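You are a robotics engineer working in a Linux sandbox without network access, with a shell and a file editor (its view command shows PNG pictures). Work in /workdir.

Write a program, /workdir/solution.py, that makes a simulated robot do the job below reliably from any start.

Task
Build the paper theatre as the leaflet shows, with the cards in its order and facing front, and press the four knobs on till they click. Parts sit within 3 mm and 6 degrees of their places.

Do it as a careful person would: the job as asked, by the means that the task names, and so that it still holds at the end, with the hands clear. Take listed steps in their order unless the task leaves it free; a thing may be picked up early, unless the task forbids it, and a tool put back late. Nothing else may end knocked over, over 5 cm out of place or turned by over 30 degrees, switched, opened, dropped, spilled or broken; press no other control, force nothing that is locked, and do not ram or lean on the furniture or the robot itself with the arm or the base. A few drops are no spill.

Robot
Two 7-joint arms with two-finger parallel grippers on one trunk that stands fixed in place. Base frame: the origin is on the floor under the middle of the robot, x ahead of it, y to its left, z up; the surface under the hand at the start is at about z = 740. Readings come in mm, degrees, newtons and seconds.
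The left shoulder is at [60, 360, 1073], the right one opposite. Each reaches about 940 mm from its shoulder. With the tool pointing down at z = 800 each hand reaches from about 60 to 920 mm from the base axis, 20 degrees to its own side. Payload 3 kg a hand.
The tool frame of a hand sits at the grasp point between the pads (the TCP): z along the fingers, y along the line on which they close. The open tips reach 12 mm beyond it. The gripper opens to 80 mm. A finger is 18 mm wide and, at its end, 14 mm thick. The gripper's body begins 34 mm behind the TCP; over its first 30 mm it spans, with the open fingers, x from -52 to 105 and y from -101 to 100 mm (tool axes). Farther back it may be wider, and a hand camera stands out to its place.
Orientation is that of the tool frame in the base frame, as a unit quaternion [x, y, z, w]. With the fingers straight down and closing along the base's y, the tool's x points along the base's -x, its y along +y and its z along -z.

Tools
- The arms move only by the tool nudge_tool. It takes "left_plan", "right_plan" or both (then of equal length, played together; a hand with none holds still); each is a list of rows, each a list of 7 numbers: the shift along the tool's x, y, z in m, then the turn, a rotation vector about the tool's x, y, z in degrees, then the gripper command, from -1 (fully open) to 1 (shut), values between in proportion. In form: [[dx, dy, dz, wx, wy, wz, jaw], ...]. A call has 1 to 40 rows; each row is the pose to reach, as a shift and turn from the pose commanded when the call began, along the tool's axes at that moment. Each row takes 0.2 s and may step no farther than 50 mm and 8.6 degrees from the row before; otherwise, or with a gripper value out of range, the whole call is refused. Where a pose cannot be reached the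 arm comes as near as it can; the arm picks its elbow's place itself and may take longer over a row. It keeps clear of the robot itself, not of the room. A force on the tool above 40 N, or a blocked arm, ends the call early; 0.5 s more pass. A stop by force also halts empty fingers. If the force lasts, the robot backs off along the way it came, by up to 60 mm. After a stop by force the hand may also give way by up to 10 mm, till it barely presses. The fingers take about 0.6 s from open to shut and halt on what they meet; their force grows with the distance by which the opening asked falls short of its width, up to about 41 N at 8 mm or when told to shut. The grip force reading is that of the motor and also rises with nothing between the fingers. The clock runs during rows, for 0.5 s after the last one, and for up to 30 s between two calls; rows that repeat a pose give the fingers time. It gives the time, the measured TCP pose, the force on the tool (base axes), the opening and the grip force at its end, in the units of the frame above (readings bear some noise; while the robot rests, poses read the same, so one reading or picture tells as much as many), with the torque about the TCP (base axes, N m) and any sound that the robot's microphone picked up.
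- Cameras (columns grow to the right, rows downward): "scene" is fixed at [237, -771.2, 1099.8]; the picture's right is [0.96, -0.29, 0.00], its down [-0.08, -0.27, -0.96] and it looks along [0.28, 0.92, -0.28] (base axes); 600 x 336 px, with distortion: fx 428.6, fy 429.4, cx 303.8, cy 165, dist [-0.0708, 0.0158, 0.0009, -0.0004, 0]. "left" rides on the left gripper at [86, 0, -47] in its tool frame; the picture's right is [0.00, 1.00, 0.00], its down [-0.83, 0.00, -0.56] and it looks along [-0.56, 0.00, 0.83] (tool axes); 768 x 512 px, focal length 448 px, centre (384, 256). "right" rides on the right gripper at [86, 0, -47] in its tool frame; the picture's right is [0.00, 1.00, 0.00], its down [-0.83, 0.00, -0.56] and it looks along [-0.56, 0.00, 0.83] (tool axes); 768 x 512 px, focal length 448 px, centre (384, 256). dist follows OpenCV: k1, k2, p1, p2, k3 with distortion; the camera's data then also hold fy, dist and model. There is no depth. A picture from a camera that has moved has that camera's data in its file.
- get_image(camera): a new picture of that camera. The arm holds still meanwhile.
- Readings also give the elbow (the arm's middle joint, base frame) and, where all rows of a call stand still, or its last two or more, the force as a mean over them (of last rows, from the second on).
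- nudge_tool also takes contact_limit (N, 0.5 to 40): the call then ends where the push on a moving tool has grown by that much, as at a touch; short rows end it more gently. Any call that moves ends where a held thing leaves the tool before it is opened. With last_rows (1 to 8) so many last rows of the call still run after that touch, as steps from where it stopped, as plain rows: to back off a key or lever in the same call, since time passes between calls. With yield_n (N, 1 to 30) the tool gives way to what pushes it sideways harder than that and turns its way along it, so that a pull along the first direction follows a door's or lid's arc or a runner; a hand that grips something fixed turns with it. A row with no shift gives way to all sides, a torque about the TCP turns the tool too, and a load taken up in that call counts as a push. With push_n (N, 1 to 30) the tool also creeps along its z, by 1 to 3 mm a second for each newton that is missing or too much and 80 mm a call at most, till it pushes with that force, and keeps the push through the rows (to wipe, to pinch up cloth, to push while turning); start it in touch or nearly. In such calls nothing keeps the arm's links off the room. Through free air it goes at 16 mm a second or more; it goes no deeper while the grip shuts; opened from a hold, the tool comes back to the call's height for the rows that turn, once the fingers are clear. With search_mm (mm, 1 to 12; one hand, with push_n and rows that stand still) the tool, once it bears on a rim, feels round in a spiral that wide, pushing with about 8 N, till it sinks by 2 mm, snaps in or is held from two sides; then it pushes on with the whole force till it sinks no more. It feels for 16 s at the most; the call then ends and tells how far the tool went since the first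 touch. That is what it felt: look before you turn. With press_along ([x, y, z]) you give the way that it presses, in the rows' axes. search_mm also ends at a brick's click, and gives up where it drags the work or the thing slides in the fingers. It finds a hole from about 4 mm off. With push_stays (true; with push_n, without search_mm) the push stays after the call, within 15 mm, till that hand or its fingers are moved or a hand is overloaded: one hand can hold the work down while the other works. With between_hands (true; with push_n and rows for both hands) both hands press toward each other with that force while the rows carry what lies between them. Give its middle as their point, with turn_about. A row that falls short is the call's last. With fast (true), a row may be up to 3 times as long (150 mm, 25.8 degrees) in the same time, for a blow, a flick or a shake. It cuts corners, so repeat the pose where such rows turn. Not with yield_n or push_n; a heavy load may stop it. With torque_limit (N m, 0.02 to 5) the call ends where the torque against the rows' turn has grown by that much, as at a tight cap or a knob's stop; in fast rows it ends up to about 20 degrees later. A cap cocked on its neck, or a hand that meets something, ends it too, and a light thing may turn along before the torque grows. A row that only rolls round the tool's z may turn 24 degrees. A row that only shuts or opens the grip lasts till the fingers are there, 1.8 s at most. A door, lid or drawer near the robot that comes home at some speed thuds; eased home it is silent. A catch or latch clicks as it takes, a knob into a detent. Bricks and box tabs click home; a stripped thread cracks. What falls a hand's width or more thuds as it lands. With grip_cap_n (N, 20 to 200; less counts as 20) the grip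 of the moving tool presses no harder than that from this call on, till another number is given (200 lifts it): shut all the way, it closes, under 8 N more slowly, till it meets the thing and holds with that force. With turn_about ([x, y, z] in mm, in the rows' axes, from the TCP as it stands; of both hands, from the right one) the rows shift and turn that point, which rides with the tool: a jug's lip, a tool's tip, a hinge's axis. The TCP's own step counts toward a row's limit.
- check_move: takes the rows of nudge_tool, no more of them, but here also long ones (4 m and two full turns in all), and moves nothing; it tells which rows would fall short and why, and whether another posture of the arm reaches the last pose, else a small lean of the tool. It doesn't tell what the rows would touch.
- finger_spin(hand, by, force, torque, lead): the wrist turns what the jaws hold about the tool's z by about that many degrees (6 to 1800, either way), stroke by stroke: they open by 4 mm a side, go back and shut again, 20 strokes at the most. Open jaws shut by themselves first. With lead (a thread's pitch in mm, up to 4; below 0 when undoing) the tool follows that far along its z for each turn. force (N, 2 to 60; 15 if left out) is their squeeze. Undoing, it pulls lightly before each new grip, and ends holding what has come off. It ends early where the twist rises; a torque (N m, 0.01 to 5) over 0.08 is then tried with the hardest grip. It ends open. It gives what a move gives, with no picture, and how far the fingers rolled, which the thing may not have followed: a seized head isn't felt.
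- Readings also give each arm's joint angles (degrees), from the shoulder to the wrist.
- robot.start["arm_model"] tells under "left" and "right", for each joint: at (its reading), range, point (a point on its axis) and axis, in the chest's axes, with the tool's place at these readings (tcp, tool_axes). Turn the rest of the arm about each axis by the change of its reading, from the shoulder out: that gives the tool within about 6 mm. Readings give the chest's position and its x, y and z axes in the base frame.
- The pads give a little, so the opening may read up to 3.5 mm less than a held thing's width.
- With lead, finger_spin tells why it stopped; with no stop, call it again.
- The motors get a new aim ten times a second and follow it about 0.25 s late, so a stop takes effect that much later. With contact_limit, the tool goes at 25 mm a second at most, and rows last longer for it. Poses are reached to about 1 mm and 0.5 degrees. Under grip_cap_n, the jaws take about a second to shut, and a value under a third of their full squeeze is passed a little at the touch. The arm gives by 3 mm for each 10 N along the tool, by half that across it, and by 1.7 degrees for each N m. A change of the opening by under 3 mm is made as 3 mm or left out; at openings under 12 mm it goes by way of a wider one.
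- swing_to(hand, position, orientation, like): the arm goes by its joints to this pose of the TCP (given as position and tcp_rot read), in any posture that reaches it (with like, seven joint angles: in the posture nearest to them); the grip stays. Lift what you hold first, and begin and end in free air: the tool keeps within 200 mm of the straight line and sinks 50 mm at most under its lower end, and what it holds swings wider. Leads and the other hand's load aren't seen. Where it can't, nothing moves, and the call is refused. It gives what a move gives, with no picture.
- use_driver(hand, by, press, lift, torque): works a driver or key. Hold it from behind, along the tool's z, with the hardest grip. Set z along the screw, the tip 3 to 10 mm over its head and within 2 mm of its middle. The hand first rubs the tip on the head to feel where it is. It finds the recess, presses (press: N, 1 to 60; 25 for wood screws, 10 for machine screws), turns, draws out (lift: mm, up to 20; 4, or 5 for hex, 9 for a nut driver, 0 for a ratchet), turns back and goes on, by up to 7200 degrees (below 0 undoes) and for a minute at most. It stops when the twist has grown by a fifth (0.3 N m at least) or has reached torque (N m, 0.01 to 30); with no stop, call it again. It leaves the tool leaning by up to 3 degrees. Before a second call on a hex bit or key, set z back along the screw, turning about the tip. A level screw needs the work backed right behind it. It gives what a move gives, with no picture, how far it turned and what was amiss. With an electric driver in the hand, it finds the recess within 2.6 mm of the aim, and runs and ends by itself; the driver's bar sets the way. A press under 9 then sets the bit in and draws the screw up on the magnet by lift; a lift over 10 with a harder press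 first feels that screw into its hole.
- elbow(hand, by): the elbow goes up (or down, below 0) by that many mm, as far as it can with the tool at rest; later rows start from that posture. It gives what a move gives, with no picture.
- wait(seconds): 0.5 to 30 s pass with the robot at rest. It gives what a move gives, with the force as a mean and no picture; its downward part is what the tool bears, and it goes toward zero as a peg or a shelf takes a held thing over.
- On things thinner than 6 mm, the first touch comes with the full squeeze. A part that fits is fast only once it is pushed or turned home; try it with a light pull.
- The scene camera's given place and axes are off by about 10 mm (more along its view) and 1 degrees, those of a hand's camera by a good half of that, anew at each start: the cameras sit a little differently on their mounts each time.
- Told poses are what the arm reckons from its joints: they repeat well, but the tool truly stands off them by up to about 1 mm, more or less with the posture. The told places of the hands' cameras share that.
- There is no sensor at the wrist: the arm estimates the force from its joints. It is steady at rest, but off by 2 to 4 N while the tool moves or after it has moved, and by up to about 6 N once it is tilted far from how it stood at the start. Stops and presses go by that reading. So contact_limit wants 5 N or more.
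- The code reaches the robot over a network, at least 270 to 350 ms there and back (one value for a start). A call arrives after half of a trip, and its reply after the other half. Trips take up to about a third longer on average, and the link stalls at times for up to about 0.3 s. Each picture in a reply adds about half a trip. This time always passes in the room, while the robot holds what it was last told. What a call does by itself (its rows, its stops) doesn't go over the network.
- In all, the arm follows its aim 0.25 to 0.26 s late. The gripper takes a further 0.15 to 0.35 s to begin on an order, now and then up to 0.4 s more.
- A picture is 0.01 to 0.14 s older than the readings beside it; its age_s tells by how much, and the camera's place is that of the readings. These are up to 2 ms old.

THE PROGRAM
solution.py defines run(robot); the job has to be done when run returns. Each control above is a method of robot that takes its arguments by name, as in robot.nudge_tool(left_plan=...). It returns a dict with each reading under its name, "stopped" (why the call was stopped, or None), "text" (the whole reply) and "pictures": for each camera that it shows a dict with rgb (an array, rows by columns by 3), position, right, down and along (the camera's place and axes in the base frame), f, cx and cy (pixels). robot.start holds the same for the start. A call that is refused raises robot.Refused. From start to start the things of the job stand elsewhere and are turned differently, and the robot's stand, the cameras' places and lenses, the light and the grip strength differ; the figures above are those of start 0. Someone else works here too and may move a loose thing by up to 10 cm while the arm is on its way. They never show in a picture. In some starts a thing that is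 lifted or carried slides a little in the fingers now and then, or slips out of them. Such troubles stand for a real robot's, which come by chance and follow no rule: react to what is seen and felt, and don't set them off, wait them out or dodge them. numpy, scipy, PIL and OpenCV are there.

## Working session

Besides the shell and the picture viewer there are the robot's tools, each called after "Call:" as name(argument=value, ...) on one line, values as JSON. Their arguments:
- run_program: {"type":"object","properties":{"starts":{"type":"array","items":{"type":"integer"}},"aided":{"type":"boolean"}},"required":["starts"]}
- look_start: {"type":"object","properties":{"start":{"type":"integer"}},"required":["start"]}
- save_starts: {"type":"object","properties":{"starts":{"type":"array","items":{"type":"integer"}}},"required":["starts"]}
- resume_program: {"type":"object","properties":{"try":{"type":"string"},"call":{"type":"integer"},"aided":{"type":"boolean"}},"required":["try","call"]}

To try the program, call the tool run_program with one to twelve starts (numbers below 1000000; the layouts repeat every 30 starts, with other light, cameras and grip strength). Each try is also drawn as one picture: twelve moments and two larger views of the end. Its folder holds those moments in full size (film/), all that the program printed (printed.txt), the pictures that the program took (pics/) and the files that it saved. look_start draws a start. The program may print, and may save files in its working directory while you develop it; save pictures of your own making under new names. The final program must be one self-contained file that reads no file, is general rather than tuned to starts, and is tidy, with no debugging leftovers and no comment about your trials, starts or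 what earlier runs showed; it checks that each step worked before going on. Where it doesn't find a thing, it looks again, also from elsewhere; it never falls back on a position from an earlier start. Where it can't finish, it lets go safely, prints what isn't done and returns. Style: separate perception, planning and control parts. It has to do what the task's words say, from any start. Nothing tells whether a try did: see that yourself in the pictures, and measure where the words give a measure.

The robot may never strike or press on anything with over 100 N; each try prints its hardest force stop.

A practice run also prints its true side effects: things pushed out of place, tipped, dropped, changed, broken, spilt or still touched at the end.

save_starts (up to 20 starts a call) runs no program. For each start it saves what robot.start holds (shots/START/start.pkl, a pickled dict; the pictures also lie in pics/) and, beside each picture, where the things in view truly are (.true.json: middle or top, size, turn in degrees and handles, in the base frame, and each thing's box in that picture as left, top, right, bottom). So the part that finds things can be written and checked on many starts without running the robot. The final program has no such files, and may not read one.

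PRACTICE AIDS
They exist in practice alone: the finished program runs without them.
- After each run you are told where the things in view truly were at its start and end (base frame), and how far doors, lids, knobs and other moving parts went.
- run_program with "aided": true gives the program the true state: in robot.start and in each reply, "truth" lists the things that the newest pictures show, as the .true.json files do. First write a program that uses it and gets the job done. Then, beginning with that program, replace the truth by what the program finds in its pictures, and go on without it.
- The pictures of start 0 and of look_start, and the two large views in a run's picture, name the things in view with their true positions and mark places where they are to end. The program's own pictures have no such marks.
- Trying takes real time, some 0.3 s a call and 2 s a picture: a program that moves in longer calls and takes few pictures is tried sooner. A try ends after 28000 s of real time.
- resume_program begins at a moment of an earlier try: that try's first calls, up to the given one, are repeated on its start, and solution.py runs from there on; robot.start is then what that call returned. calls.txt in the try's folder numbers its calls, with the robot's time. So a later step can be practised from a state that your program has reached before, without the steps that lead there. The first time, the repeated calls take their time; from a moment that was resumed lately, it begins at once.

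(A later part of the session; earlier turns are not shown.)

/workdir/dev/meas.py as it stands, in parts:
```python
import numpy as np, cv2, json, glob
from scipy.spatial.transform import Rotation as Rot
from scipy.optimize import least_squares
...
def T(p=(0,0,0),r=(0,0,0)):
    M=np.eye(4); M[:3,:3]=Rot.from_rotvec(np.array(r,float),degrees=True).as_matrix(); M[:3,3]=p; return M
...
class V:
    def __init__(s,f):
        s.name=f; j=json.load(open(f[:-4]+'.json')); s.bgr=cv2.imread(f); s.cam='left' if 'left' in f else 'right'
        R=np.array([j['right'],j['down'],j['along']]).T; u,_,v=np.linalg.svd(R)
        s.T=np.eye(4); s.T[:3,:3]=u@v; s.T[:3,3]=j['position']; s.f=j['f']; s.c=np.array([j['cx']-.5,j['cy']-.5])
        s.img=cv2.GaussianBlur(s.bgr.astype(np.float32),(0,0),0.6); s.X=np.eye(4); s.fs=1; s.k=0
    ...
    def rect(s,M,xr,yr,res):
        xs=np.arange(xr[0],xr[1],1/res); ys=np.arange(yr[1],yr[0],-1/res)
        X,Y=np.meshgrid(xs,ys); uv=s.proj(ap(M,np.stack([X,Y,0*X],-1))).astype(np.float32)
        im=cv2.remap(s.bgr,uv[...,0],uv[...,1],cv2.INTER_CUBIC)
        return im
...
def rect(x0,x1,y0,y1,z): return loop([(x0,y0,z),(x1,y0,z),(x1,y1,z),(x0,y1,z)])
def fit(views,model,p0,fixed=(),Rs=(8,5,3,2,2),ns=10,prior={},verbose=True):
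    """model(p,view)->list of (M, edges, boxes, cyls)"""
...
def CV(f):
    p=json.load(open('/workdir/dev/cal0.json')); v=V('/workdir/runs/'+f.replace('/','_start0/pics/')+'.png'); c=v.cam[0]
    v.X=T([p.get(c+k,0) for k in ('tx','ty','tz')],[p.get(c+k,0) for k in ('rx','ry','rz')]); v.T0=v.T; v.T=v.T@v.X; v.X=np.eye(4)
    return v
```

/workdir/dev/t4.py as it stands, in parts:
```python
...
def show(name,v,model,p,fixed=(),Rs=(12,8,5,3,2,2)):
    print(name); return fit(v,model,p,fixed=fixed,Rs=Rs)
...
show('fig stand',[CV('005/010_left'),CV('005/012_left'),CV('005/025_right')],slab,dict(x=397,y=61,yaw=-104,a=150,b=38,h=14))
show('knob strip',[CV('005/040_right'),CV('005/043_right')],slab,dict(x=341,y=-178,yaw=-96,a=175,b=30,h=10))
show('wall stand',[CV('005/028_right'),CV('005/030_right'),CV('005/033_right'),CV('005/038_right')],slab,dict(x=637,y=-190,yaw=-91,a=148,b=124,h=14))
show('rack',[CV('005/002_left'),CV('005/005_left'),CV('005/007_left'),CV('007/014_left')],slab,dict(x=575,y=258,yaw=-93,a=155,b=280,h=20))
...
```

View /workdir/pics/b.jpg

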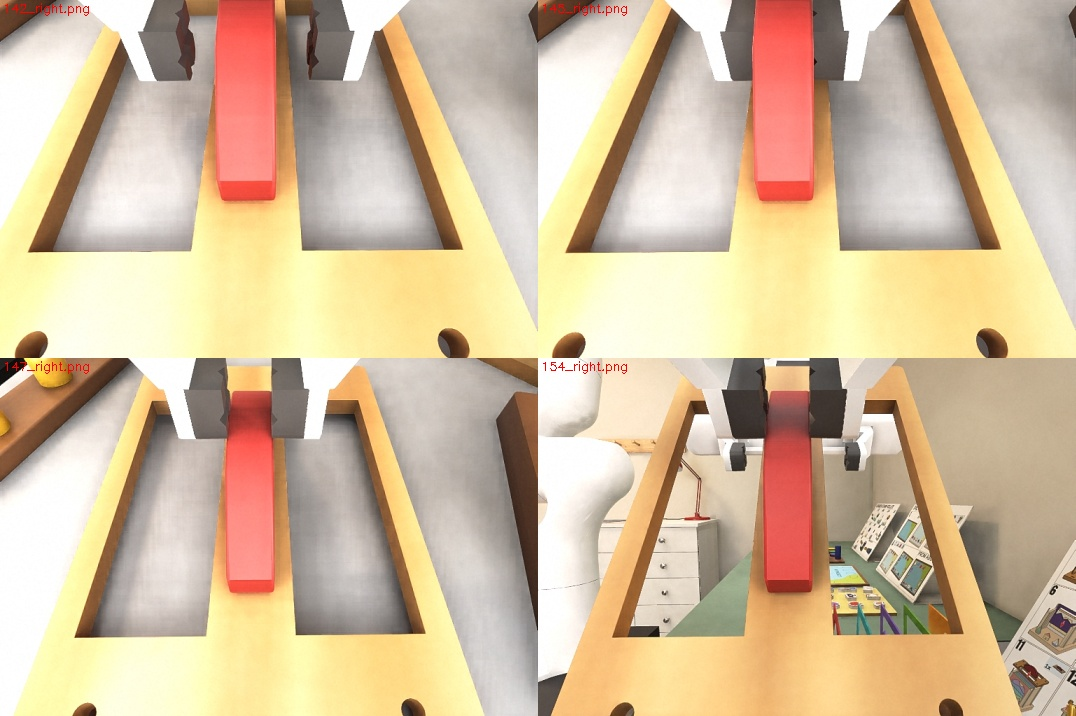

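View /workdir/pics/a.jpg

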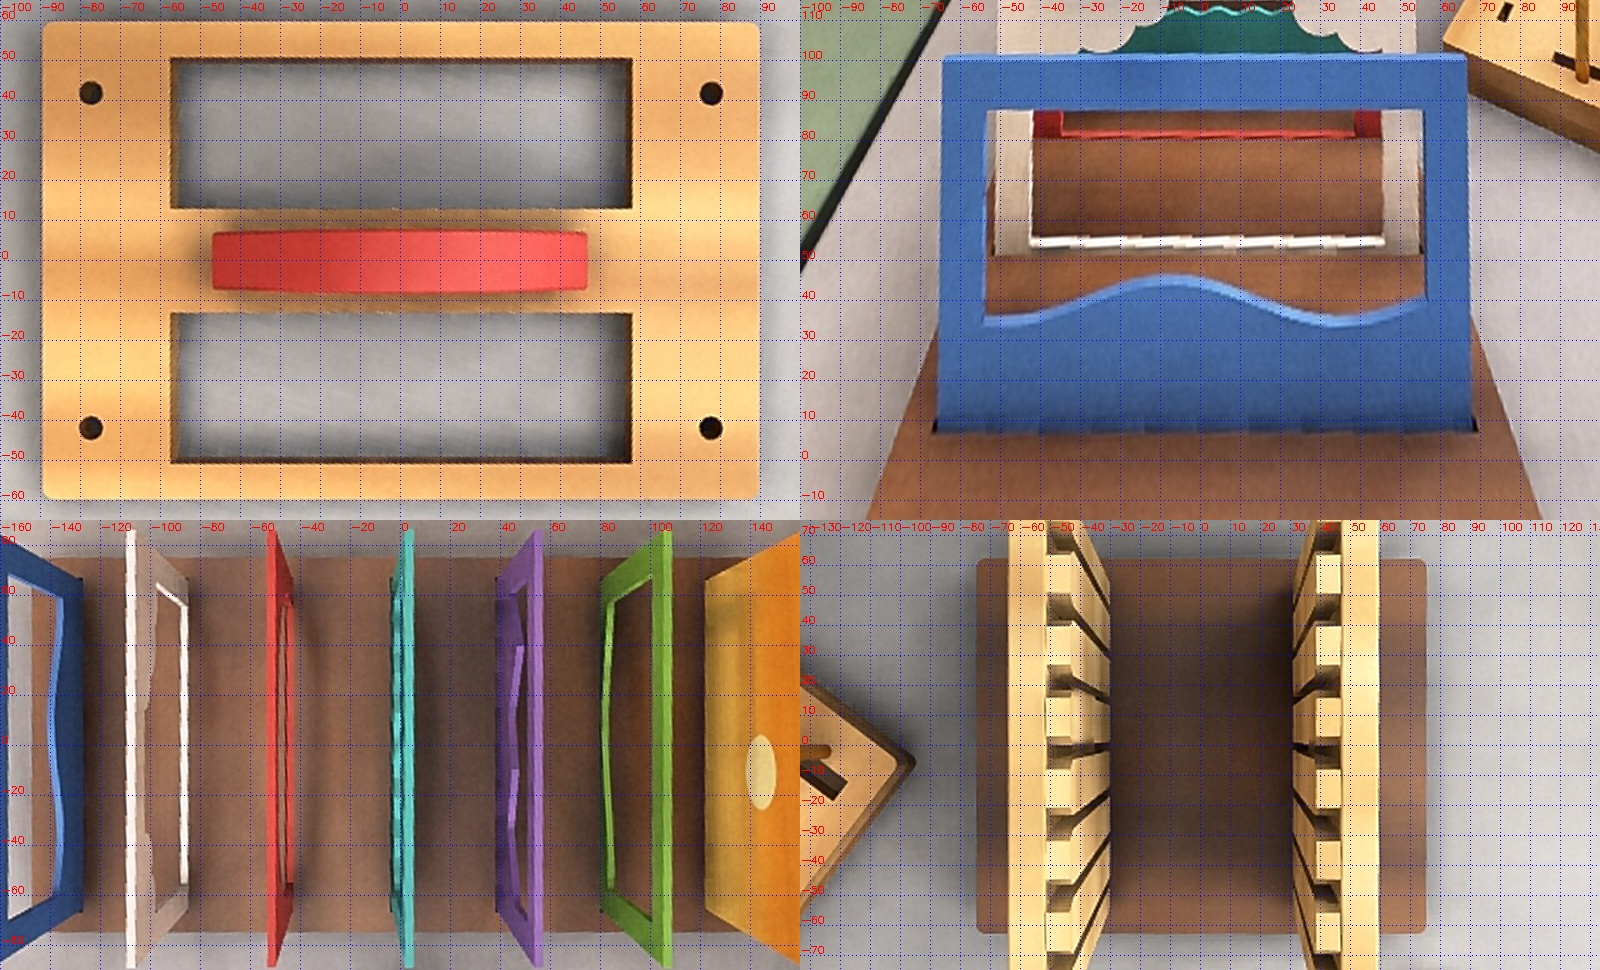

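```bash
cd /workdir/dev; cat > t6.py <<'E'
from meas import *
def slab(p,v):
    M=T([p['x'],p['y'],739.8],[0,0,p['yaw']]); a,b,h=p['a']/2,p['b']/2,p['h']
    return [(M,rect(-a,a,-b,b,h),[((-a,-b,-5),(a,b,h))],[])]
Rs=(4,3,2,2)
fit([CV('005/010_left'),CV('005/012_left'),CV('005/025_right')],slab,dict(x=397,y=62,yaw=-104,a=155,b=40,h=14),['h'],Rs)
fit([CV('005/040_right'),CV('005/043_right')],slab,dict(x=340.4,y=-178,yaw=-96,a=179,b=31,h=10),['h'],Rs)
fit([CV('005/028_right'),CV('005/030_right'),CV('005/033_right'),CV('005/038_right')],slab,dict(x=636.7,y=-191,yaw=-91.3,a=150,b=125,h=14),[],Rs)
def rack(p,v):
    out=slab(p,v); M=out[0][0]
    for i in range(7):
        C=M@T([p[f'x{i}'],p[f'y{i}'],5],[p[f'l{i}'],0,0]); w=p['w']/2;t=p['t']/2;H=p['H']
        E=rect(-w,w,-t,t,H)+[((a*w,b*t,10),(a*w,b*t,H)) for a in(-1,1) for b in (-1,1)]
        out.append((C,E,[((-w,-t,0),(w,t,H))],[]))
    return out
p=dict(x=576,y=257.5,yaw=-92.6,a=150,b=282,h=14,w=131,t=2,H=100)
for i,l in enumerate([2,2,2,2,0,-2,-2]): p[f'x{i}']=0;p[f'y{i}']=(i-3)*42;p[f'l{i}']=-l
fit([CV('005/002_left'),CV('005/005_left'),CV('005/007_left')],rack,p,[],(8,5,3,2,2))
E
python3 t6.py
mkdir -p ../src; cd ../src
cat > 10_geometry.py <<'E'
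"""Builds the paper theatre with two arms and their hand cameras.

The file has five parts: the kit (shapes and places), perception, planning, control and the job itself.
Lengths are in mm, angles in degrees, and a pose is a 4 x 4 matrix.
"""
import itertools

import cv2
import numpy as np
from scipy.optimize import least_squares, linear_sum_assignment
from scipy.spatial.transform import Rotation

# ======================================================================================================================
# Poses
# ======================================================================================================================


def pose(shift=(0, 0, 0), turn=(0, 0, 0)):
    """The pose with this origin and this rotation vector."""
    matrix = np.eye(4)
    matrix[:3, :3] = cv2.Rodrigues(np.radians(np.asarray(turn, float)))[0]
    matrix[:3, 3] = shift
    return matrix


def upright(x, y, z, yaw=0.0):
    return pose((x, y, z), (0, 0, yaw))


def raised(matrix, height):
    return pose((0, 0, height)) @ matrix


def inverse(matrix):
    result = np.eye(4)
    result[:3, :3] = matrix[:3, :3].T
    result[:3, 3] = -matrix[:3, :3].T @ matrix[:3, 3]
    return result


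def apply(matrix, points):
    return np.asarray(points, float) @ matrix[:3, :3].T + matrix[:3, 3]


def offset(first, second):
    """Shift and rotation vector that lead from the first pose to the second, in the axes of the first."""
    step = inverse(first) @ second
    return np.concatenate([step[:3, 3], Rotation.from_matrix(step[:3, :3]).as_rotvec(degrees=True)])


def yaw_of(matrix):
    return float(np.degrees(np.arctan2(matrix[1, 0], matrix[0, 0])))


def wrap(angle):
    return (angle + 180) % 360 - 180


def length(vector):
    return np.linalg.norm(vector, axis=-1)


def unit(vector):
    vector = np.asarray(vector, float)
    return vector / np.maximum(length(vector), 1e-12)[..., None]


E
cat > 20_kit.py <<'E'
# ======================================================================================================================
# The kit: shapes of the parts and their places
# ======================================================================================================================

TABLE = 740.0
SIGNS = (-1, 1)
FLOOR = 18.0                        # top of the stage's plate
TAB = 8.0                           # how deep figures and walls sit in the plate
WALL_TOP = FLOOR + 104.0
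ROOF_TOP = WALL_TOP + 8.0
POST_TOP = 138.0
BOX_MIDDLE = 16.0                   # walls, cards and roof lie this far behind the middle of the plate
POSTS = [(77.7 * i, BOX_MIDDLE + 42.0 * j) for j in (1, -1) for i in SIGNS]
GROOVES = [45.0 - 15.0 * i for i in range(7)]
SLOTS = [(-52.0, -62.0), (0.0, -62.0), (52.0, -62.0)]
WALL_X = 70.45

# As the leaflet shows them: the figures from left to right and the cards from back to front, with their colours.
FIGURE_COLOURS = {"tree": (40, 95, 45), "house": (200, 155, 40), "boat": (35, 55, 130)}
CARD_COLOURS = {"sky": (240, 150, 40), "cloud": (225, 220, 210), "mountain": (125, 85, 170), "hill": (70, 120, 190),
                "lake": (55, 160, 160), "meadow": (115, 170, 55), "curtain": (200, 60, 55)}
FIGURE_PROFILES = {"tree": [(11, 8), (11, 11), (15, 16), (0, 50)],
                   "house": [(14, 8), (14, 27), (16, 27), (0, 42)],
                   "boat": [(11, 8), (17, 17), (14, 17), (0, 46)]}


class Shape:
    """A rigid shape: the edges that show in pictures, the convex solids that hide things, and its colour from above."""

    def __init__(self, tone=None):
        self.edges = []             # start, end, direction of the darker side (zero where unknown)
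        self.rods = []              # upright cylinders: x, y, radius, bottom, top
        self.solids = []            # half spaces: outward normals, distances
        self.corners = []
        self.patches = []           # points of the top face, which has the given tone
        self.tone = tone

    def line(self, start, end, dark=(0, 0, 0)):
        self.edges.append((start, end, dark))

    def ring(self, points, hole=False, trim=0.0):
        points = np.array(points, float)
        for start, end in zip(points, np.roll(points, -1, axis=0)):
            cut = trim * unit(end - start)
            self.line(start + cut, end - cut, hole * unit(points.mean(axis=0) - (start + end) / 2))

    def rectangle(self, x, y, z, half_x, half_y, **style):
        self.ring([(x + i * half_x, y + j * half_y, z) for i, j in ((-1, -1), (1, -1), (1, 1), (-1, 1))], **style)

    def circle(self, x, y, z, radius, **style):
        self.ring([(x + radius * np.cos(a), y + radius * np.sin(a), z) for a in np.arange(16) * np.pi / 8], **style)

    def solid(self, corners):
        planes = np.unique(ConvexHull(corners).equations.round(6), axis=0)
        self.solids.append((planes[:, :3], -planes[:, 3]))
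        self.corners.extend(corners)

    def box(self, xs, ys, zs):
        self.solid(list(itertools.product(xs, ys, zs)))

    def rod(self, x, y, radius, bottom, top, rounding):
        self.rods.append((x, y, radius, bottom, top - rounding))
        levels = ((radius, bottom), (radius, top - rounding), (radius - rounding, top))
        self.solid([(x + r * np.cos(a), y + r * np.sin(a), z) for a in np.arange(8) * np.pi / 4 for r, z in levels])

    def bounds(self):
        return np.min(self.corners, axis=0), np.max(self.corners, axis=0)

    def cloud(self, spacing=4.0):
        """Points along all edges and rods, for judging distances."""
        lines = [edge[:2] for edge in self.edges]
        lines += [((x + i * r, y + j * r, low), (x + i * r, y + j * r, high + 2))
                  for x, y, r, low, high in self.rods for i, j in ((1, 0), (-1, 0), (0, 1), (0, -1))]
        return np.vstack([self.corners] + [np.linspace(a, b, 2 + int(length(np.subtract(b, a)) / spacing))
                                           for a, b in lines])


def slab_shape(half_x, half_y, height, tone="dark"):
    shape = Shape(tone)
    shape.rectangle(0, 0, height, half_x, half_y, trim=3.0)
    shape.box((-half_x, half_x), (-half_y, half_y), (0, height))
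    shape.patches = [(x, y, height) for x in np.linspace(5 - half_x, half_x - 5, 2 + int(half_x / 14))
                     for y in np.linspace(5 - half_y, half_y - 5, 2 + int(half_y / 14))]
    return shape


def stage_shape():
    """The front of the stage is towards its -y."""
    shape = slab_shape(90, 80, FLOOR, "light")
    for x, y in SLOTS:
        shape.rectangle(x, y, FLOOR, 8.2, 2.15, hole=True)
    for side in SIGNS:
        shape.rectangle(side * WALL_X, BOX_MIDDLE, FLOOR, 4.15, 54.25, hole=True)
    for x, y in POSTS:
        shape.rod(x, y, 2.45, FLOOR, POST_TOP, 1.5)
    return shape


def figure_shape(profile):
    """Flat parts stand on their origin, with x along the foot and y through the faces."""
    shape = Shape()
    half = [(8, 0), (8, TAB)] + profile
    outline = half + [(-x, z) for x, z in half[-2::-1]]
    for y in (-2, 2):
        shape.ring([(x, y, z) for x, z in outline])
    for x, z in outline:
        shape.line((x, -2, z), (x, 2, z))
    for low, high in zip(half, half[1:]):
        if high[1] > low[1]:
            shape.solid([(i * x, y, z) for x, z in (low, high) for i in SIGNS for y in (-2, 2)])
    return shape


def plate_shape(half_x, half_y, height):
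    shape = Shape()
    for z in (0, height):
        shape.rectangle(0, 0, z, half_x, half_y)
    for i, j in itertools.product(SIGNS, SIGNS):
        shape.line((i * half_x, j * half_y, 0), (i * half_x, j * half_y, height))
    shape.box((-half_x, half_x), (-half_y, half_y), (0, height))
    return shape


def wall_shape():
    """The ribs are on the -y side, and they taper at the top."""
    shape = plate_shape(54, 4, 112)
    borders = [54.0] + [groove + i * 1.4 for groove in GROOVES for i in (1, -1)] + [-54.0]
    for high, low in zip(borders[::2], borders[1::2]):
        profile = [(low, TAB), (low, 108), (low + 1.4, 112), (high - 1.4, 112), (high, 108), (high, TAB)]
        shape.ring([(x, -9, z) for x, z in profile])
        for x, z in profile:
            if z != 108:
                shape.line((x, -9, z), (x, -4, z))
        shape.solid([(x, y, z) for x, z in profile for y in (-9, -3.5)])
    return shape


def roof_shape():
    shape = Shape("light")
    shape.rectangle(0, 0, 8, 90, 60, trim=3.0)
    shape.box((-90, 90), (-13, 13), (0, 8))
    for side in SIGNS:
        shape.rectangle(0, side * 32, 8, 58, 19)
        shape.box((side * 58, side * 90), (-60, 60), (0, 8))
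        shape.box((-90, 90), (side * 51, side * 60), (0, 8))
        shape.patches += [(side * x, y, 8) for x in (64, 85) for y in range(-54, 55, 18)]
        shape.patches += [(x, side * 55.5, 8) for x in range(-45, 46, 18)]
    for x, y in POSTS:
        shape.circle(x, y - BOX_MIDDLE, 8, 3.0, hole=True)
    crest = [(-45, 8), (-45, 18), (-20, 36), (0, 40), (20, 36), (45, 18), (45, 8)]
    for y in (-7, 7):
        shape.ring([(x, y, z) for x, z in crest])
    for x in (-45, 45):
        shape.line((x, -7, 8), (x, 7, 8))
    shape.solid([(x, y, z) for x, z in crest for y in (-7, 7)])
    return shape


def knob_shape():
    shape = Shape()
    shape.rod(0, 0, 8.5, 0, 18, 4)
    shape.circle(0, 0, 0, 8.55)
    return shape


def hand_boxes(opening):
    """The hand in its tool frame, as ranges of x, y and z: body, plug box, camera, its bracket, wrist and fingers."""
    boxes = [((-21, 21), (-102, 101), (-112, -34)), ((-53, -21), (-18, 18), (-82, -41)),
             ((72, 106), (-17, 17), (-78, -40)), ((21, 80), (-8, 8), (-95, -60)), ((-48, 48), (-48, 48), (-260, -88))]
    for side in SIGNS:
        for half_x, inner, outer, zs in ((9.2, 0, 14.5, (-6, 12)), (10, 6, 20, (-15, -6)), (11, 10, 27, (-34, -15))):
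            boxes.append(((-half_x, half_x), sorted(side * (opening / 2 + y) for y in (inner, outer)), zs))
    return np.array(boxes, float)


class Thing:
    """A shape at a pose. The pose is kept relative to whatever carries the thing: a stand, the stage or a hand."""

    def __init__(self, kind, shape, local=None, parent=None, name=None):
        self.kind, self.name, self.shape, self.parent = kind, name or kind, shape, parent
        self.local = np.eye(4) if local is None else local

    @property
    def pose(self):
        return self.local if self.parent is None else self.parent.pose @ self.local

    def attach(self, parent):
        """Lets another carrier take the thing along, from where it is."""
        self.local = self.pose if parent is None else inverse(parent.pose) @ self.pose
        self.parent = parent


def stocked(kind):
    """A thing that stands on the table, followed by the parts that it holds in a new kit."""
    if kind == "stage":
        return [Thing(kind, stage_shape())]
    if kind == "roof":
        return [Thing(kind, roof_shape())]
    size, part, shape, places = {
        "card rack": ((75, 146, 14), "card", plate_shape(65.5, 1, 100), [(0, 42 * i, 5) for i in range(-3, 4)]),
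        "wall stand": ((75, 62.5, 14), "wall", wall_shape(), [(34 * i, 0, 5.5, -90 * i) for i in SIGNS]),
        "figure stand": ((78, 20, 14), "figure", figure_shape(FIGURE_PROFILES["boat"]),
                         [(55 * i, 0, 6) for i in (-1, 0, 1)]),
        "knob strip": ((89, 15, 10), "knob", knob_shape(), [(45 * i - 67.5, 0, 10) for i in range(4)]),
    }[kind]
    stand = Thing(kind, slab_shape(*size))
    return [stand] + [Thing(part, shape, upright(*place), stand) for place in places]


E
sed -i 's/^from scipy.spatial.transform/from scipy.spatial import ConvexHull\nfrom scipy.spatial.transform/' 10_geometry.py
```

```text
n 75 med 0.312
{'x': 396.25, 'y': 62.48, 'yaw': -104.11, 'a': 155.51, 'b': 40.07}
n 81 med 0.218
{'x': 340.39, 'y': -178.23, 'yaw': -95.84, 'a': 178.17, 'b': 31.75}
n 133 med 0.29
{'x': 636.76, 'y': -191.17, 'yaw': -91.31, 'a': 149.99, 'b': 124.85, 'h': 14.63}
n 1250 med 0.189
{'x': 573.26, 'y': 257.84, 'yaw': -92.62, 'a': 149.93, 'b': 290.18, 'h': 17.59, 'w': 131.05, 't': 0.0, 'H': 100.4, 'x0': -0.12, 'y0': -127.14, 'l0': -3.46, 'x1': 0.15, 'y1': -82.73, 'l1': -2.54, 'x2': 0.06, 'y2': -40.35, 'l2': -2.32, 'x3': -0.02, 'y3': 1.43, 'l3': -2.01, 'x4': -0.13, 'y4': 40.08, 'l4': -1.98, 'x5': -0.4, 'y5': 82.18, 'l5': 0.04, 'x6': -0.12, 'y6': 123.63, 'l6': -0.26}
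```

```bash
cd /workdir/src; sed -i 's/"knob strip": ((89, 15, 10)/"knob strip": ((89, 16, 10)/' 20_kit.py
cat > 30_perception.py <<'E'
# ======================================================================================================================
# Perception
# ======================================================================================================================

# How far a pose may be off before a fit: x, y, z and the turns about them.
ON_TABLE = (10, 10, 1, 0.1, 0.1, 5)
ANY_POSE = (20, 20, 20, 5, 5, 5)


class Eye:
    """A hand camera: where it is said to sit on the hand, and the correction from there to where it truly sits."""

    def __init__(self):
        self.mounts = []
        self.correction = np.eye(4)

    @property
    def mount(self):
        first = self.mounts[0]
        mean = np.mean([offset(first, other) for other in self.mounts], axis=0)
        return first @ pose(mean[:3], mean[3:])


class View:
    """A picture of a hand camera, with the pose and the opening of that hand."""

    def __init__(self, picture, eye, hand_reading, opening):
        self.told = np.eye(4)
        axes = np.array([picture["right"], picture["down"], picture["along"]]).T
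        self.told[:3, :3] = Rotation.from_matrix(axes).as_matrix()
        self.told[:3, 3] = picture["position"]
        if len(eye.mounts) < 8:
            eye.mounts.append(inverse(hand_reading) @ self.told)
        self.eye = eye
        self.hand = self.told @ inverse(eye.mount)
        self.focal = picture["f"]
        self.centre = np.array([picture["cx"], picture["cy"]]) - 0.5
        self.rgb = cv2.GaussianBlur(np.asarray(picture["rgb"], np.float32), (0, 0), 0.7)
        self.size = np.array(self.rgb.shape[1::-1])
        self.grain = float(np.median(length(np.diff(self.rgb[::4], axis=1))))
        self.grey = self._table_colour()
        self.fingers = Thing("fingers", Shape(), self.hand)
        for box in hand_boxes(opening)[-6:]:
            self.fingers.shape.box(*(box + [[-1, 1], [-0.1, 0.1], [0, 1]]))

    def _table_colour(self):
        colours = self.rgb[::8, ::8].reshape(-1, 3)
        colours = colours[colours.max(axis=1) > np.percentile(colours.max(axis=1), 30) - 1]
        saturation = np.ptp(colours, axis=1) / (colours.max(axis=1) + 1)
        greenish = colours[:, 1] - (colours[:, 0] + colours[:, 2]) / 2 > 0.05 * colours[:, 1]
        saturation = saturation + 0.2 * greenish
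        return np.median(colours[saturation <= max(0.22, np.percentile(saturation, 3))], axis=0) + 1

    @property
    def pose(self):
        return self.told @ self.eye.correction

    def project(self, points):
        local = apply(inverse(self.pose), points)
        return local[..., :2] / np.maximum(local[..., 2:], 1e-3) * self.focal + self.centre

    def shows(self, points, things):
        """Which of the points are in the picture and not hidden by the fingers or the things."""
        pixels = self.project(points)
        seen = np.all((pixels > 4) & (pixels < self.size - 5), axis=1)
        for thing in [self.fingers] + list(things):
            back = inverse(thing.pose)
            origin = apply(back, self.pose[:3, 3])
            rays = apply(back, points[seen]) - origin
            hidden = np.zeros(len(rays), bool)
            for normals, distances in thing.shape.solids:
                speed = rays @ normals.T
                crossing = (distances - 0.1 - normals @ origin) / np.where(speed == 0, 1e-12, speed)
                enter = np.where(speed < 0, crossing, 0).max(axis=1, initial=0)
                leave = np.where(speed >= 0, crossing, 1).min(axis=1, initial=1)
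                hidden |= enter < leave
            seen[seen] = ~hidden
        return seen

    def sample(self, pixels, interpolation=cv2.INTER_LINEAR):
        pixels = np.clip(pixels, -100, 3000).astype(np.float32)
        return cv2.remap(self.rgb, pixels[..., 0], pixels[..., 1], interpolation, borderMode=cv2.BORDER_REPLICATE)

    def colours(self, points):
        """The colours at these points, relative to the grey of the table."""
        return self.sample(self.project(points)[None])[0] / self.grey

    def edges_near(self, pixels, normals, polarity, radius):
        """For each pixel, the offsets along its normal and the strengths (0 to 1) of the likeliest edges near it."""
        steps = np.arange(-radius - 1, radius + 1.01, 0.5)
        line = pixels[:, None] + steps[:, None] * normals[:, None]
        along = normals[:, None, ::-1] * (1, -1)
        profile = sum(self.sample(line + k * along, cv2.INTER_CUBIC) for k in (-1.5, 0, 1.5)) / 3
        change = profile[:, 2:] - profile[:, :-2]
        slope = length(change) * (change.sum(axis=2) * polarity[:, None] <= 0)
        before, middle, after = slope[:, :-2], slope[:, 1:-1], slope[:, 2:]
        places = steps[2:-2] + 0.25 * (before - after) / np.minimum(before - 2 * middle + after, -1e-6)
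        excess = np.maximum(middle - 2.0 - 1.5 * self.grain, 0) * ((middle >= before) & (middle > after))
        strength = excess / (excess + 8.0)
        best = np.argsort(-strength, axis=1)[:, :4]
        return np.take_along_axis(places, best, 1).clip(-99, 99), np.take_along_axis(strength, best, 1)


class Trace:
    """Points on those edges of a thing that a view should show."""

    def __init__(self, view, thing, world):
        self.view, self.thing = view, thing
        edges = np.array(thing.shape.edges + self._rod_outlines(), float)
        ends = view.project(apply(thing.pose, edges[:, :2]))
        counts = np.clip(length(ends[:, 1] - ends[:, 0]) / 5, 1, 40).astype(int)
        edge = np.repeat(np.arange(len(edges)), counts)
        share = np.concatenate([(np.arange(count) + 0.8) / (count + 0.6) for count in counts])
        points = edges[edge, 0] + share[:, None] * (edges[edge, 1] - edges[edge, 0])
        seen = view.shows(apply(thing.pose, points), world)
        self.edge, self.points = edge[seen], points[seen]
        self.weights = np.minimum(1, 2 / np.sqrt(np.bincount(self.edge)[self.edge]))
        self.pixels = self.now()
        self.normals = unit(self.now(0.01 * unit(edges[:, 1] - edges[:, 0])[self.edge]) - self.pixels)[:, ::-1] * (1, -1)
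        self.polarity = np.sign(((self.now(0.01 * edges[self.edge, 2]) - self.pixels) * self.normals).sum(axis=1))
        self.places = self.strengths = np.zeros((0, 4))

    def _rod_outlines(self):
        camera = apply(inverse(self.thing.pose), self.view.pose[:3, 3])[:2]
        lines = []
        for x, y, radius, low, high in self.thing.shape.rods:
            ray = np.array([x, y]) - camera
            sine = min(1.0, radius / length(ray))
            for side in SIGNS:
                point = (x, y) + radius * (side * np.sqrt(1 - sine ** 2) * unit(ray)[::-1] * (1, -1) - sine * unit(ray))
                lines.append(((*point, low), (*point, high), (0, 0, 0)))
        return lines

    def now(self, shift=0.0):
        return self.view.project(apply(self.thing.pose, self.points + shift))

    def search(self, radius):
        if len(self.points):
            self.places, self.strengths = self.view.edges_near(self.pixels, self.normals, self.polarity, radius)
        return self

    def errors(self, scale):
        """Distance of each point from the edge that suits it best, and the trust in that match."""
        gaps = self.places - ((self.now() - self.pixels) * self.normals).sum(axis=1)[:, None]
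        trust = self.strengths / (1 + (gaps / scale) ** 2) ** 2
        best = (np.arange(len(gaps)), trust.argmax(axis=1))
        return gaps[best], trust[best]

    def slopes(self, mover):
        """How the points move across their edges when the thing itself, or one that carries it, moves."""
        carrier = self.thing
        while carrier is not None and carrier is not mover:
            carrier = carrier.parent
        if carrier is None:
            return np.zeros((len(self.points), 6))
        points = apply(self.thing.pose, self.points)
        local = apply(inverse(self.view.pose), points)
        pull = np.column_stack([self.normals, -(self.normals * local[:, :2]).sum(axis=1) / local[:, 2]])
        pull = (pull * self.view.focal / local[:, 2:]) @ self.view.pose[:3, :3].T @ mover.pose[:3, :3]
        return np.hstack([pull, np.radians(np.cross(apply(inverse(mover.pose), points), pull))])

    def support(self):
        """The share of the expected edges that the picture has."""
        found = ((np.abs(self.places) < 1.0) & (self.strengths > 0.1)).any(axis=1)
        return float((found * self.weights).sum() / (self.weights.sum() + 2))


def fit(view, world, slack, radius=6.0):
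    """Moves the things in slack, within their slack, onto their edges in the view. Returns the support of each."""
    things = list(slack)
    anchors = [thing.local for thing in things]
    stiffness = 1 / np.concatenate([slack[thing] for thing in things]).astype(float) ** 2
    for reach in (radius, max(radius / 2, 2.5), 2.5):
        traces = [Trace(view, thing, world).search(reach) for thing in things]
        slopes = np.vstack([np.hstack([trace.slopes(thing) for thing in things]) for trace in traces])
        for scale in reach * np.array([1.0, 0.8, 0.6, 0.45, 0.35]):
            errors, trust = np.hstack([trace.errors(scale) for trace in traces])
            weights = 4 * trust * np.concatenate([trace.weights for trace in traces])
            drift = np.concatenate([offset(anchor, thing.local) for anchor, thing in zip(anchors, things)])
            step = np.linalg.solve((slopes.T * weights) @ slopes + np.diag(stiffness),
                                   slopes.T @ (weights * errors) - stiffness * drift)
            for thing, change in zip(things, step.reshape(-1, 6)):
                thing.local = thing.local @ pose(change[:3], change[3:])
    return {thing: Trace(view, thing, world).search(2.5).support() for thing in things}


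def best_fit(view, world, thing, guesses, slack, radius=5.0, enough=1.0):
    """Fits the thing from each guess, till one has enough support, and leaves it at the best. Returns its support."""
    best, most = thing.local, -1.0
    for guess in guesses:
        thing.local = guess
        support = fit(view, world, {thing: slack}, radius)[thing]
        if support > most + 0.01:
            best, most = thing.local, support
        if most >= enough:
            break
    thing.local = best
    return most


def tones(colours):
    """How much the colours (relative to the table) look like light wood, dark wood and the bare table."""
    red, green, blue = np.moveaxis(colours, -1, 0)
    wood = np.clip(((red - blue) / (red + blue + 0.02) - 0.06) / 0.1, 0, 1) * (red > 0.95 * green)
    light = np.clip((green - 0.55) / 0.2, 0, 1)
    bare = np.clip((0.28 - np.ptp(colours, axis=-1) / (colours.max(axis=-1) + 0.02)) / 0.1, 0, 1)
    return {"light": wood * light, "dark": wood * (1 - light), "bare": bare}


def top_maps(views, xs, ys, height):
    """Edge directions and tones on a level plane, merged from the views."""
    grid = np.stack(np.broadcast_arrays(xs[:, None], ys[None, :], height), axis=-1)
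    sums, cover = {}, 0.0
    for view in views:
        seen = view.shows(grid[::4, ::4].reshape(-1, 3), []).reshape(grid[::4, ::4].shape[:2])
        seen = cv2.resize(cv2.erode(seen.astype(np.float32), np.ones((3, 3))), grid.shape[1::-1])
        weight = seen * unit(view.pose[:3, 3] - grid)[..., 2].astype(np.float32) ** 6
        colours = cv2.GaussianBlur(view.sample(view.project(grid)) / view.grey, (0, 0), 0.7)
        dx, dy = np.gradient(np.sqrt(colours), axis=(0, 1))
        xx, yy, xy = (cv2.GaussianBlur(part.sum(axis=2), (0, 0), 0.7) for part in (dx * dx, dy * dy, dx * dy))
        maps = {"cos": (xx - yy) / (xx + yy + 0.002), "sin": 2 * xy / (xx + yy + 0.002), **tones(colours)}
        for name, values in maps.items():
            sums[name] = sums.get(name, 0.0) + weight * values
        cover = cover + weight
    return {name: (values / (cover + 1e-3)).astype(np.float32) for name, values in sums.items()}


def top_features(family, from_view=None):
    """Clues to a stand with its parts, seen from above: x, y, height, kind of clue, direction and weight."""
    base = family[0]
    low, high = base.shape.bounds()
    edges, patches = [], []
    for thing in family:
        local = inverse(base.pose) @ thing.pose
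        for start, end in apply(local, [edge[:2] for edge in thing.shape.edges]):
            count = int(length(end - start) / 8)
            if abs(end[2] - start[2]) < 2 and count:
                angle = np.arctan2(*(end - start)[1::-1])
                edges += [(*point, "edge", angle) for point in np.linspace(start, end, 2 * count + 1)[1::2]]
        patches += [(*apply(local, point), thing.shape.tone, 0) for point in thing.shape.patches]
    border = Shape()
    border.rectangle(0, 0, base.shape.patches[0][2], high[0] + 12, high[1] + 12)
    around = [(*point, "bare", 0) for start, end, _ in border.edges for point in np.linspace(start, end, 8)[1:]]
    features = []
    for group, weight in ((edges, 1.0), (patches, 0.7), (around, 0.4)):
        if from_view is not None:
            seen = ~hidden_from(from_view.pose[:3, 3], apply(base.pose, [clue[:3] for clue in group]), family)
            group = list(itertools.compress(group, seen))
        else:
            group = [clue for clue in group if abs(clue[2] - around[0][2]) < 1]
        features += [(*clue, weight / len(group)) for clue in group]
    return features


def sweep(views, features, middle, span, yaws, count, cell=2.0):
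    """The best few different poses on the table, within span of middle, at which the views show the features."""
    margin = int(max(np.hypot(*clue[:2]) for clue in features) / cell) + 2
    xs, ys = (centre + cell * np.arange(-int(half / cell) - margin, int(half / cell) + margin + 1)
              for centre, half in zip(middle, span))
    levels = {level: top_maps(views, xs, ys, TABLE + level) for level in {2 * round(clue[2] / 2) for clue in features}}
    size = (len(xs) - 2 * margin, len(ys) - 2 * margin)
    peaks = []
    for yaw in yaws:
        turn = upright(0, 0, 0, yaw)[:2, :2]
        score = np.zeros(size, np.float32)
        for x, y, z, kind, angle, weight in features:
            i, j = margin + np.round(turn @ (x, y) / cell).astype(int)
            double = 2 * (angle + np.radians(yaw))
            for name, factor in ({"cos": -np.cos(double), "sin": -np.sin(double)} if kind == "edge" else {kind: 1}).items():
                cv2.scaleAdd(levels[2 * round(z / 2)][name][i:i + size[0], j:j + size[1]], weight * factor, score, score)
        for _ in range(3):
            i, j = np.unravel_index(score.argmax(), size)
            peaks.append((float(score[i, j]), upright(xs[margin + i], ys[margin + j], TABLE, yaw)))
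            score[max(i - 5, 0):i + 6, max(j - 5, 0):j + 6] = -9
    chosen = []
    for score, place in sorted(peaks, key=lambda peak: -peak[0]):
        if len(chosen) < count and all(length(offset(other, place)) > 10 for _, other in chosen):
            chosen.append((score, place))
    return chosen


E
python3 - <<'E'
s=open('30_perception.py').read()
a=s.index('        for thing in [self.fingers] + list(things):'); b=s.index('        return seen\n')
s=s[:a]+'        seen[seen] = ~hidden_from(self.pose[:3, 3], points[seen], [self.fingers, *things])\n'+s[b:]
s=s.replace('''class Eye:''','''def hidden_from(camera, points, things):
    """Which of the points lie behind or inside one of the things."""
    hidden = np.zeros(len(points), bool)
    for thing in things:
        back = inverse(thing.pose)
        origin = apply(back, camera)
        rays = apply(back, points) - origin
        for normals, distances in thing.shape.solids:
            speed = normals @ rays.T
            crossing = (distances - 0.1 - normals @ origin)[:, None] / np.where(speed == 0, 1e-12, speed)
            enter = np.where(speed < 0, crossing, 0).max(axis=0, initial=0)
            leave = np.where(speed >= 0, crossing, 1).min(axis=0, initial=1)
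            hidden |= enter < leave
    return hidden


class Eye:''')
open('30_perception.py','w').write(s)
E
cd ../dev; cat > lib.py <<'E'
import glob,json,pickle,sys,time,os
os.environ.setdefault('OPENBLAS_NUM_THREADS','1')
for _f in sorted(glob.glob('/workdir/src/[1-8]*.py')): exec(compile(open(_f).read(),_f,'exec'))
from scipy.spatial.transform import Rotation as Rot
def reading(d,h):
    M=np.eye(4); M[:3,:3]=Rot.from_quat(d[h+'_tcp_rot']).as_matrix(); M[:3,3]=d[h+'_position']; return M
def truth(s):
    th={}
    for c in ['scene','left','right']:
        for t in json.load(open(f'/workdir/shots/{s%30}/pics/000_{c}.true.json'))['things']: th[(t['name'],tuple(t['centre']))]=t
    L=list(th.values()); g=lambda n:[t for t in L if t['name']==n]
    P=lambda t,z=740:upright(t['centre'][0],t['centre'][1],z,t['yaw'])
    o={'stage':P(g('theatre stage')[0]),'roof':P(g('theatre roof')[0])}
    o['card rack']=P(g('mountain card')[0])@pose((0,-42,0))
    w=g('side wall'); c=(np.array(w[0]['centre'])+w[1]['centre'])/2; o['wall stand']=upright(c[0],c[1],740,w[0]['yaw'])
    o['figure stand']=P(g('tree figure')[0])@pose((-55,0,0))
    o['knob strip']=P(g('roof knob')[0])@pose((67.5,0,0))
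    return o
def overlay(view,things,world,sc=2,rot=True):
    im=cv2.resize(np.clip(view.rgb,0,255).astype(np.uint8)[:,:,::-1],None,fx=sc,fy=sc,interpolation=cv2.INTER_CUBIC)
    for t in things:
        tr=Trace(view,t,world).search(2.5)
        ok=((np.abs(tr.places)<1)&(tr.strengths>0.1)).any(1)
        for q,o in zip(tr.pixels,ok): cv2.circle(im,tuple(np.round((q+.5)*sc-.5).astype(int)),1,(255,0,0) if o else (0,0,255),-1)
    return cv2.rotate(im,cv2.ROTATE_180) if rot else im
E
cat > t7.py <<'E'
from lib import *
np.set_printoptions(precision=1,suppress=True,linewidth=200)
for s in [2,6,11,23,24,25,26,28,3,17]:
    d=pickle.load(open(f'../shots/{s}/start.pkl','rb')); tr=truth(s)
    views=[View(d['pictures'][h],Eye(),reading(d,h),80) for h in('left','right')]
    out=[];t0=time.time()
    for kind in tr:
        fam=stocked(kind)
        v=views[0 if kind in('card rack',) else 1]
        c=sweep([v],top_features(fam),(620,-20),(330,450),np.arange(-180,180 if kind=='stage' else 0,3),4)
        o=offset(tr[kind],c[0][1])
        out.append(f"{kind[:5]} {c[0][0]:.2f}/{c[1][0]:.2f} {o[[0,1,5]].round(0)}")
    print(s,round(time.time()-t0),' | '.join(out),[round(v.grain,1) for v in views])
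E
python3 t7.py
```

```text
2 4 stage 1.37/1.32 [ 2. -6. -2.] | roof 1.77/1.33 [-3. -5. -1.] | card  1.04/1.01 [4. 2. 0.] | wall  1.54/1.45 [-2. -7.  0.] | figur 1.58/1.51 [11. -0. -2.] | knob  1.76/1.47 [-4. -5. -1.] [0.9, 1.1]
6 4 stage 1.62/1.43 [-5.  3.  0.] | roof 1.74/1.36 [-5.  2.  1.] | card  1.13/1.00 [-1. -9.  0.] | wall  1.24/1.18 [-6. -2. -1.] | figur 1.44/1.38 [272. 245. -66.] | knob  1.56/1.44 [284. 277.  -5.] [1.3, 1.4]
11 4 stage 1.49/1.42 [1. 2. 1.] | roof 1.54/1.20 [ 7.  1. -2.] | card  0.94/0.90 [ -4. 108.  -1.] | wall  1.28/1.28 [ 2. -8.  0.] | figur 1.60/1.46 [ 6. -4. -1.] | knob  1.36/1.36 [-104.  299.  -91.] [1.0, 1.7]
23 4 stage 1.74/1.60 [-7.  3.  0.] | roof 1.68/1.29 [ 4. -1.  0.] | card  1.12/1.05 [  1. 134.  -2.] | wall  1.60/1.45 [4. 1. 0.] | figur 1.45/1.38 [15.  0.  1.] | knob  1.55/1.47 [328. 288.   1.] [1.6, 0.9]
24 4 stage 1.31/1.19 [-5.  1. -1.] | roof 1.74/1.32 [ 0.  1. -1.] | card  0.99/0.95 [143. 325. -92.] | wall  1.39/1.37 [  2. -11.  -2.] | figur 1.53/1.45 [293. -91. -14.] | knob  1.59/1.47 [ 4. -4.  0.] [1.0, 2.0]
25 4 stage 1.78/1.57 [9. 5. 0.] | roof 1.72/1.31 [10.  6. -1.] | card  1.11/0.98 [ 3. -1.  1.] | wall  1.32/1.27 [ 7. -3.  2.] | figur 1.77/1.59 [13.  3.  1.] | knob  1.54/1.43 [13.  5. -1.] [1.0, 1.4]
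26 4 stage 1.66/1.53 [-3.  3.  1.] | roof 1.48/1.22 [-6. -5. -2.] | card  1.09/1.01 [ 3. 36.  0.] | wall  1.38/1.30 [-4. -5.  1.] | figur 1.72/1.44 [-0. -4.  1.] | knob  1.45/1.39 [-5. -5.  1.] [0.9, 1.9]
28 4 stage 1.65/1.50 [-2. -3.  1.] | roof 1.74/1.32 [-8. -2.  1.] | card  1.10/1.08 [ 8. 67.  1.] | wall  1.49/1.20 [-8. -6.  1.] | figur 1.45/1.41 [172. -37. -15.] | knob  1.77/1.47 [-9.  2.  0.] [1.6, 2.2]
3 4 stage 1.77/1.62 [-9.  2.  0.] | roof 1.67/1.27 [ 7. -0.  0.] | card  1.05/1.03 [ -2. -34. -88.] | wall  1.52/1.32 [6. 1. 2.] | figur 1.30/1.24 [260. 231.  57.] | knob  1.34/1.28 [-81. 317.  80.] [1.5, 1.7]
17 4 stage 1.76/1.59 [-7. -0.  1.] | roof 1.77/1.34 [ 1. -6.  1.] | card  1.11/0.98 [ -5. -14.   1.] | wall  1.54/1.34 [ 3. -6. -2.] | figur 1.28/1.27 [ 47. 163.  11.] | knob  1.27/1.21 [197. 289.   2.] [0.9, 0.9]
```

```bash
cd /workdir/src; cat > 50_planning.py <<'E'
# ======================================================================================================================
# Planning
# ======================================================================================================================

DOWN = np.diag([-1.0, 1.0, -1.0, 1.0])      # fingers down, the camera on the robot's side


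def hand_pose(x, y, z, yaw=0.0, pitch=0.0):
    """The hand with its fingers down. With a pitch above zero, its camera looks more steeply down."""
    return upright(x, y, z, yaw) @ pose(turn=(0, pitch, 0)) @ DOWN


def looking_at(point, distance, yaw, pitch=0.0):
    """The pose of a hand whose camera has the point in the middle of the picture's free part."""
    return hand_pose(*point, yaw, pitch) @ pose(-np.array([86, 0, -47]) - distance * unit((-0.47, 0, 0.88)))


class Reach:
    """What one arm can reach, from the robot's own model of it."""

    def __init__(self, side, start):
        model = start["arm_model"][side]
        points = np.array(model["point"])
        axis = np.array(model["tool_axes"][2])
        to_tool = np.array(model["tcp"]) - points[5]
        self.shoulder = np.array(start["chest position"]) + points[0]
        self.full_length = length(points[3] - points[1]) + length(points[5] - points[3])
        self.tool_length = to_tool @ axis
        self.wrist_offset = length(to_tool - self.tool_length * axis)
        self.sign = 1 if side == "left" else -1
        self.roll_middle = np.mean(model["range"][6])
        self.roll_range = np.ptp(model["range"][6]) / 2

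    def spare_length(self, hand):
        """How much farther the arm could stretch at this pose."""
        ray = apply(inverse(hand), self.shoulder) + (0, 0, self.tool_length)
        return self.full_length - np.hypot(ray[2], length(ray[:2]) - self.wrist_offset)

    def split(self, hand):
        """The hand's yaw, counted the way the wrist can turn, its lean as a rotation vector, and the wrist's roll."""
        _, _, z, w = Rotation.from_matrix((hand @ DOWN)[:3, :3]).as_quat()
        bearing = np.degrees(np.arctan2(*(hand[:3, 3] - self.shoulder)[1::-1]))
        roll = wrap(self.sign * (np.degrees(2 * np.arctan2(z, w)) - bearing) - self.roll_middle)
        yaw = bearing + self.sign * (roll + self.roll_middle)
        return yaw, offset(np.eye(4), hand @ DOWN @ upright(0, 0, 0, -yaw))[3:], roll

    def spare_roll(self, hand):
        return self.roll_range - abs(self.split(hand)[2])

    def strain(self, hand):
        """Zero for a comfortable pose, and 1 or more for one that is out of reach."""
        return max(0.0, (45 - self.spare_length(hand)) / 41, (60 - self.spare_roll(hand)) / 42) ** 2

    def path(self, start, end, step, turn_step):
        """Poses on the straight way from start to end, with the wrist turning the way round that it can."""
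        (yaw0, lean0, _), (yaw1, lean1, _) = self.split(start), self.split(end)
        shift = end[:3, 3] - start[:3, 3]
        count = int(max(length(shift) / step, np.hypot(yaw1 - yaw0, length(lean1 - lean0)) / turn_step)) + 1
        shares = np.arange(1, count + 1) / count
        if length(shift) / count > 15 or abs(yaw1 - yaw0) / count > 4:
            shares = np.append(shares - 0.5 / count, 1)
        return [pose(start[:3, 3] + share * shift, lean0 + share * (lean1 - lean0))
                @ upright(0, 0, 0, yaw0 + share * (yaw1 - yaw0)) @ DOWN for share in shares]


E
cat > 60_control.py <<'E'
# ======================================================================================================================
# Control
# ======================================================================================================================

OPEN = 80.0
CLEAR = TABLE + 185.0               # whatever travels stays above this height


class Trouble(Exception):
    """A step did not work."""


class Arm:
    """One arm with its gripper and its camera."""

    def __init__(self, robot, side):
        self.robot, self.side = robot, side
        self.reach = Reach(side, robot.start)
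        self.eye = Eye()
        self.reply = robot.start
        self.aim = self.pose
        self.opening = self.width
        self.hand = Thing("hand", Shape(), self.pose)
        self.rest = hand_pose(380, self.reach.sign * 560, 1060)

    @property
    def pose(self):
        turn = Rotation.from_quat(self.reply[self.side + "_tcp_rot"]).as_rotvec(degrees=True)
        return pose(self.reply[self.side + "_position"], turn)

    @property
    def width(self):
        return self.reply[self.side + "_width"]

    @property
    def force(self):
        return np.array(self.reply[self.side + "_contact_force"])

    def look(self):
        picture = self.robot.get_image(camera=self.side)["pictures"][self.side]
        view = View(picture, self.eye, self.pose, self.width)
        self.hand.local = view.hand
        return view

    def play(self, poses, **options):
        """Sends the poses as rows. Returns why the arm was stopped, or None."""
        jaw = float(np.clip(1 - 2 * self.opening / OPEN, -1, 1))
        for first in range(0, len(poses), 40):
            batch = poses[first:first + 40]
            rows = []
            for hand in batch:
                step = offset(self.aim, hand)
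                if rows and length(step[3:] - rows[-1][3:6]) > 90:
                    step[3:] -= 360 * unit(step[3:])
                rows.append([*(step[:3] / 1000).tolist(), *step[3:].tolist(), jaw])
            self.reply = self.robot.nudge_tool(**{self.side + "_plan": rows}, **options)
            self.hand.local = self.pose
            miss = offset(batch[-1], self.pose)
            if self.reply["stopped"] or "push_n" in options or length(miss) > 6:
                self.aim = self.pose
                return self.reply["stopped"] or (None if "push_n" in options else "the arm fell short")
            self.aim = batch[-1]
        return None

    def move(self, *targets, step=40.0, turn_step=7.0, **options):
        """Goes straight from target to target. Returns why the arm was stopped, or None."""
        poses = []
        for start, end in zip((self.aim,) + targets, targets):
            poses += poses[-1:] * (step > 10) + self.reach.path(start, end, step, turn_step)
        return self.play(poses, **options)

    def glide(self, *targets, **options):
        """A move through free air. Its end tells how the commanded pose really lies."""
        stop = self.move(*targets, **options)
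        if stop:
            raise Trouble(f"the {self.side} arm did not get there: {stop}")
        miss = offset(self.aim, self.pose)
        miss *= 1.0 if length(miss) > 2.5 else 0.5
        self.aim = self.aim @ pose(miss[:3], miss[3:])

    def travel(self, target, hanging=15.0):
        """Goes up, across and down to the target. Hanging is how far the fingers or their load reach below the tool."""
        height = CLEAR + hanging
        stops = [raised(end, height - end[2, 3]) for end in (self.aim, target) if end[2, 3] < height - 1]
        self.glide(*stops, target)

    def grip(self, opening):
        self.opening = opening
        self.play([self.aim])


E
cat > 70_job.py <<'E'
def run(robot):
    arms = [Arm(robot, side) for side in ("left", "right")]
    left, right = arms
    T = [t for t in robot.start['truth'] if t['name']=='theatre stage'][0]['centre']
    right.travel(right.rest)
    for arm in arms:
        s = arm.reach.sign
        for x, y, z, yaw, pitch in ((500, 220, 1130, 0, 20), (670, 220, 1120, 0, 15), (560, 30, 1130, 0, 15)):
            arm.travel(hand_pose(x, s * y, z, yaw, pitch)); arm.look()
        for yaw, pitch in ((-5, -10), (55, -5), (105, 0), (150, 15)):
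            h = looking_at((T[0], T[1], 775), 320, -s * yaw, pitch)
            print(arm.reach.spare_length(h), arm.reach.split(h))
            if arm.reach.strain(h) < 1:
                arm.travel(h); arm.look(); print(arm.reply[arm.side+'_joint angles'])
        if s < 0:
            arm.travel(hand_pose(T[0]-60, T[1], 1100, 0, -20)); arm.look()
        else:
            arm.travel(arm.rest)
E
cat > 90_dev.py <<'E'


# ---- development only: records the robot's replies
import pickle as _pickle, time as _time
class _Rec:
    def __init__(s, robot):
        s._r = robot; s.start = robot.start; s.Refused = robot.Refused; s._f = open('rec.pkl', 'wb'); s._n = 0
        s._dump('start', {}, robot.start)
    def _dump(s, name, kw, r):
        r = dict(r); r['pictures'] = {k: {**p, 'rgb': cv2.imencode('.png', np.asarray(p['rgb'], np.uint8))[1]} for k, p in r.get('pictures', {}).items()}
        _pickle.dump((name, kw, r), s._f); s._f.flush()
    def __getattr__(s, name):
        def call(**kw):
            r = getattr(s._r, name)(**kw); s._n += 1; s._dump(name, kw, r); _LOG['n'] = s._n
            return r
        return call
_LOG = {'n': 0}
_run = run
def run(robot):
    np.set_printoptions(precision=2, suppress=True, linewidth=200)
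    t = _time.time()
    _run(_Rec(robot))
    print('real', round(_time.time() - t), 'cpu', round(_time.process_time()))
E
cd ..; cat > build.sh <<'E'
#!/bin/bash
cd /workdir
if [ "$1" = final ]; then cat src/[1-8]*.py | grep -v '# DEV$' > solution.py; else cat src/[1-9]*.py > solution.py; fi
python3 -m py_compile solution.py
E
chmod +x build.sh; ./build.sh; df -h /workdir | tail -1
```

```text
/dev/vda        252G  1.6G   80G   2% /
```

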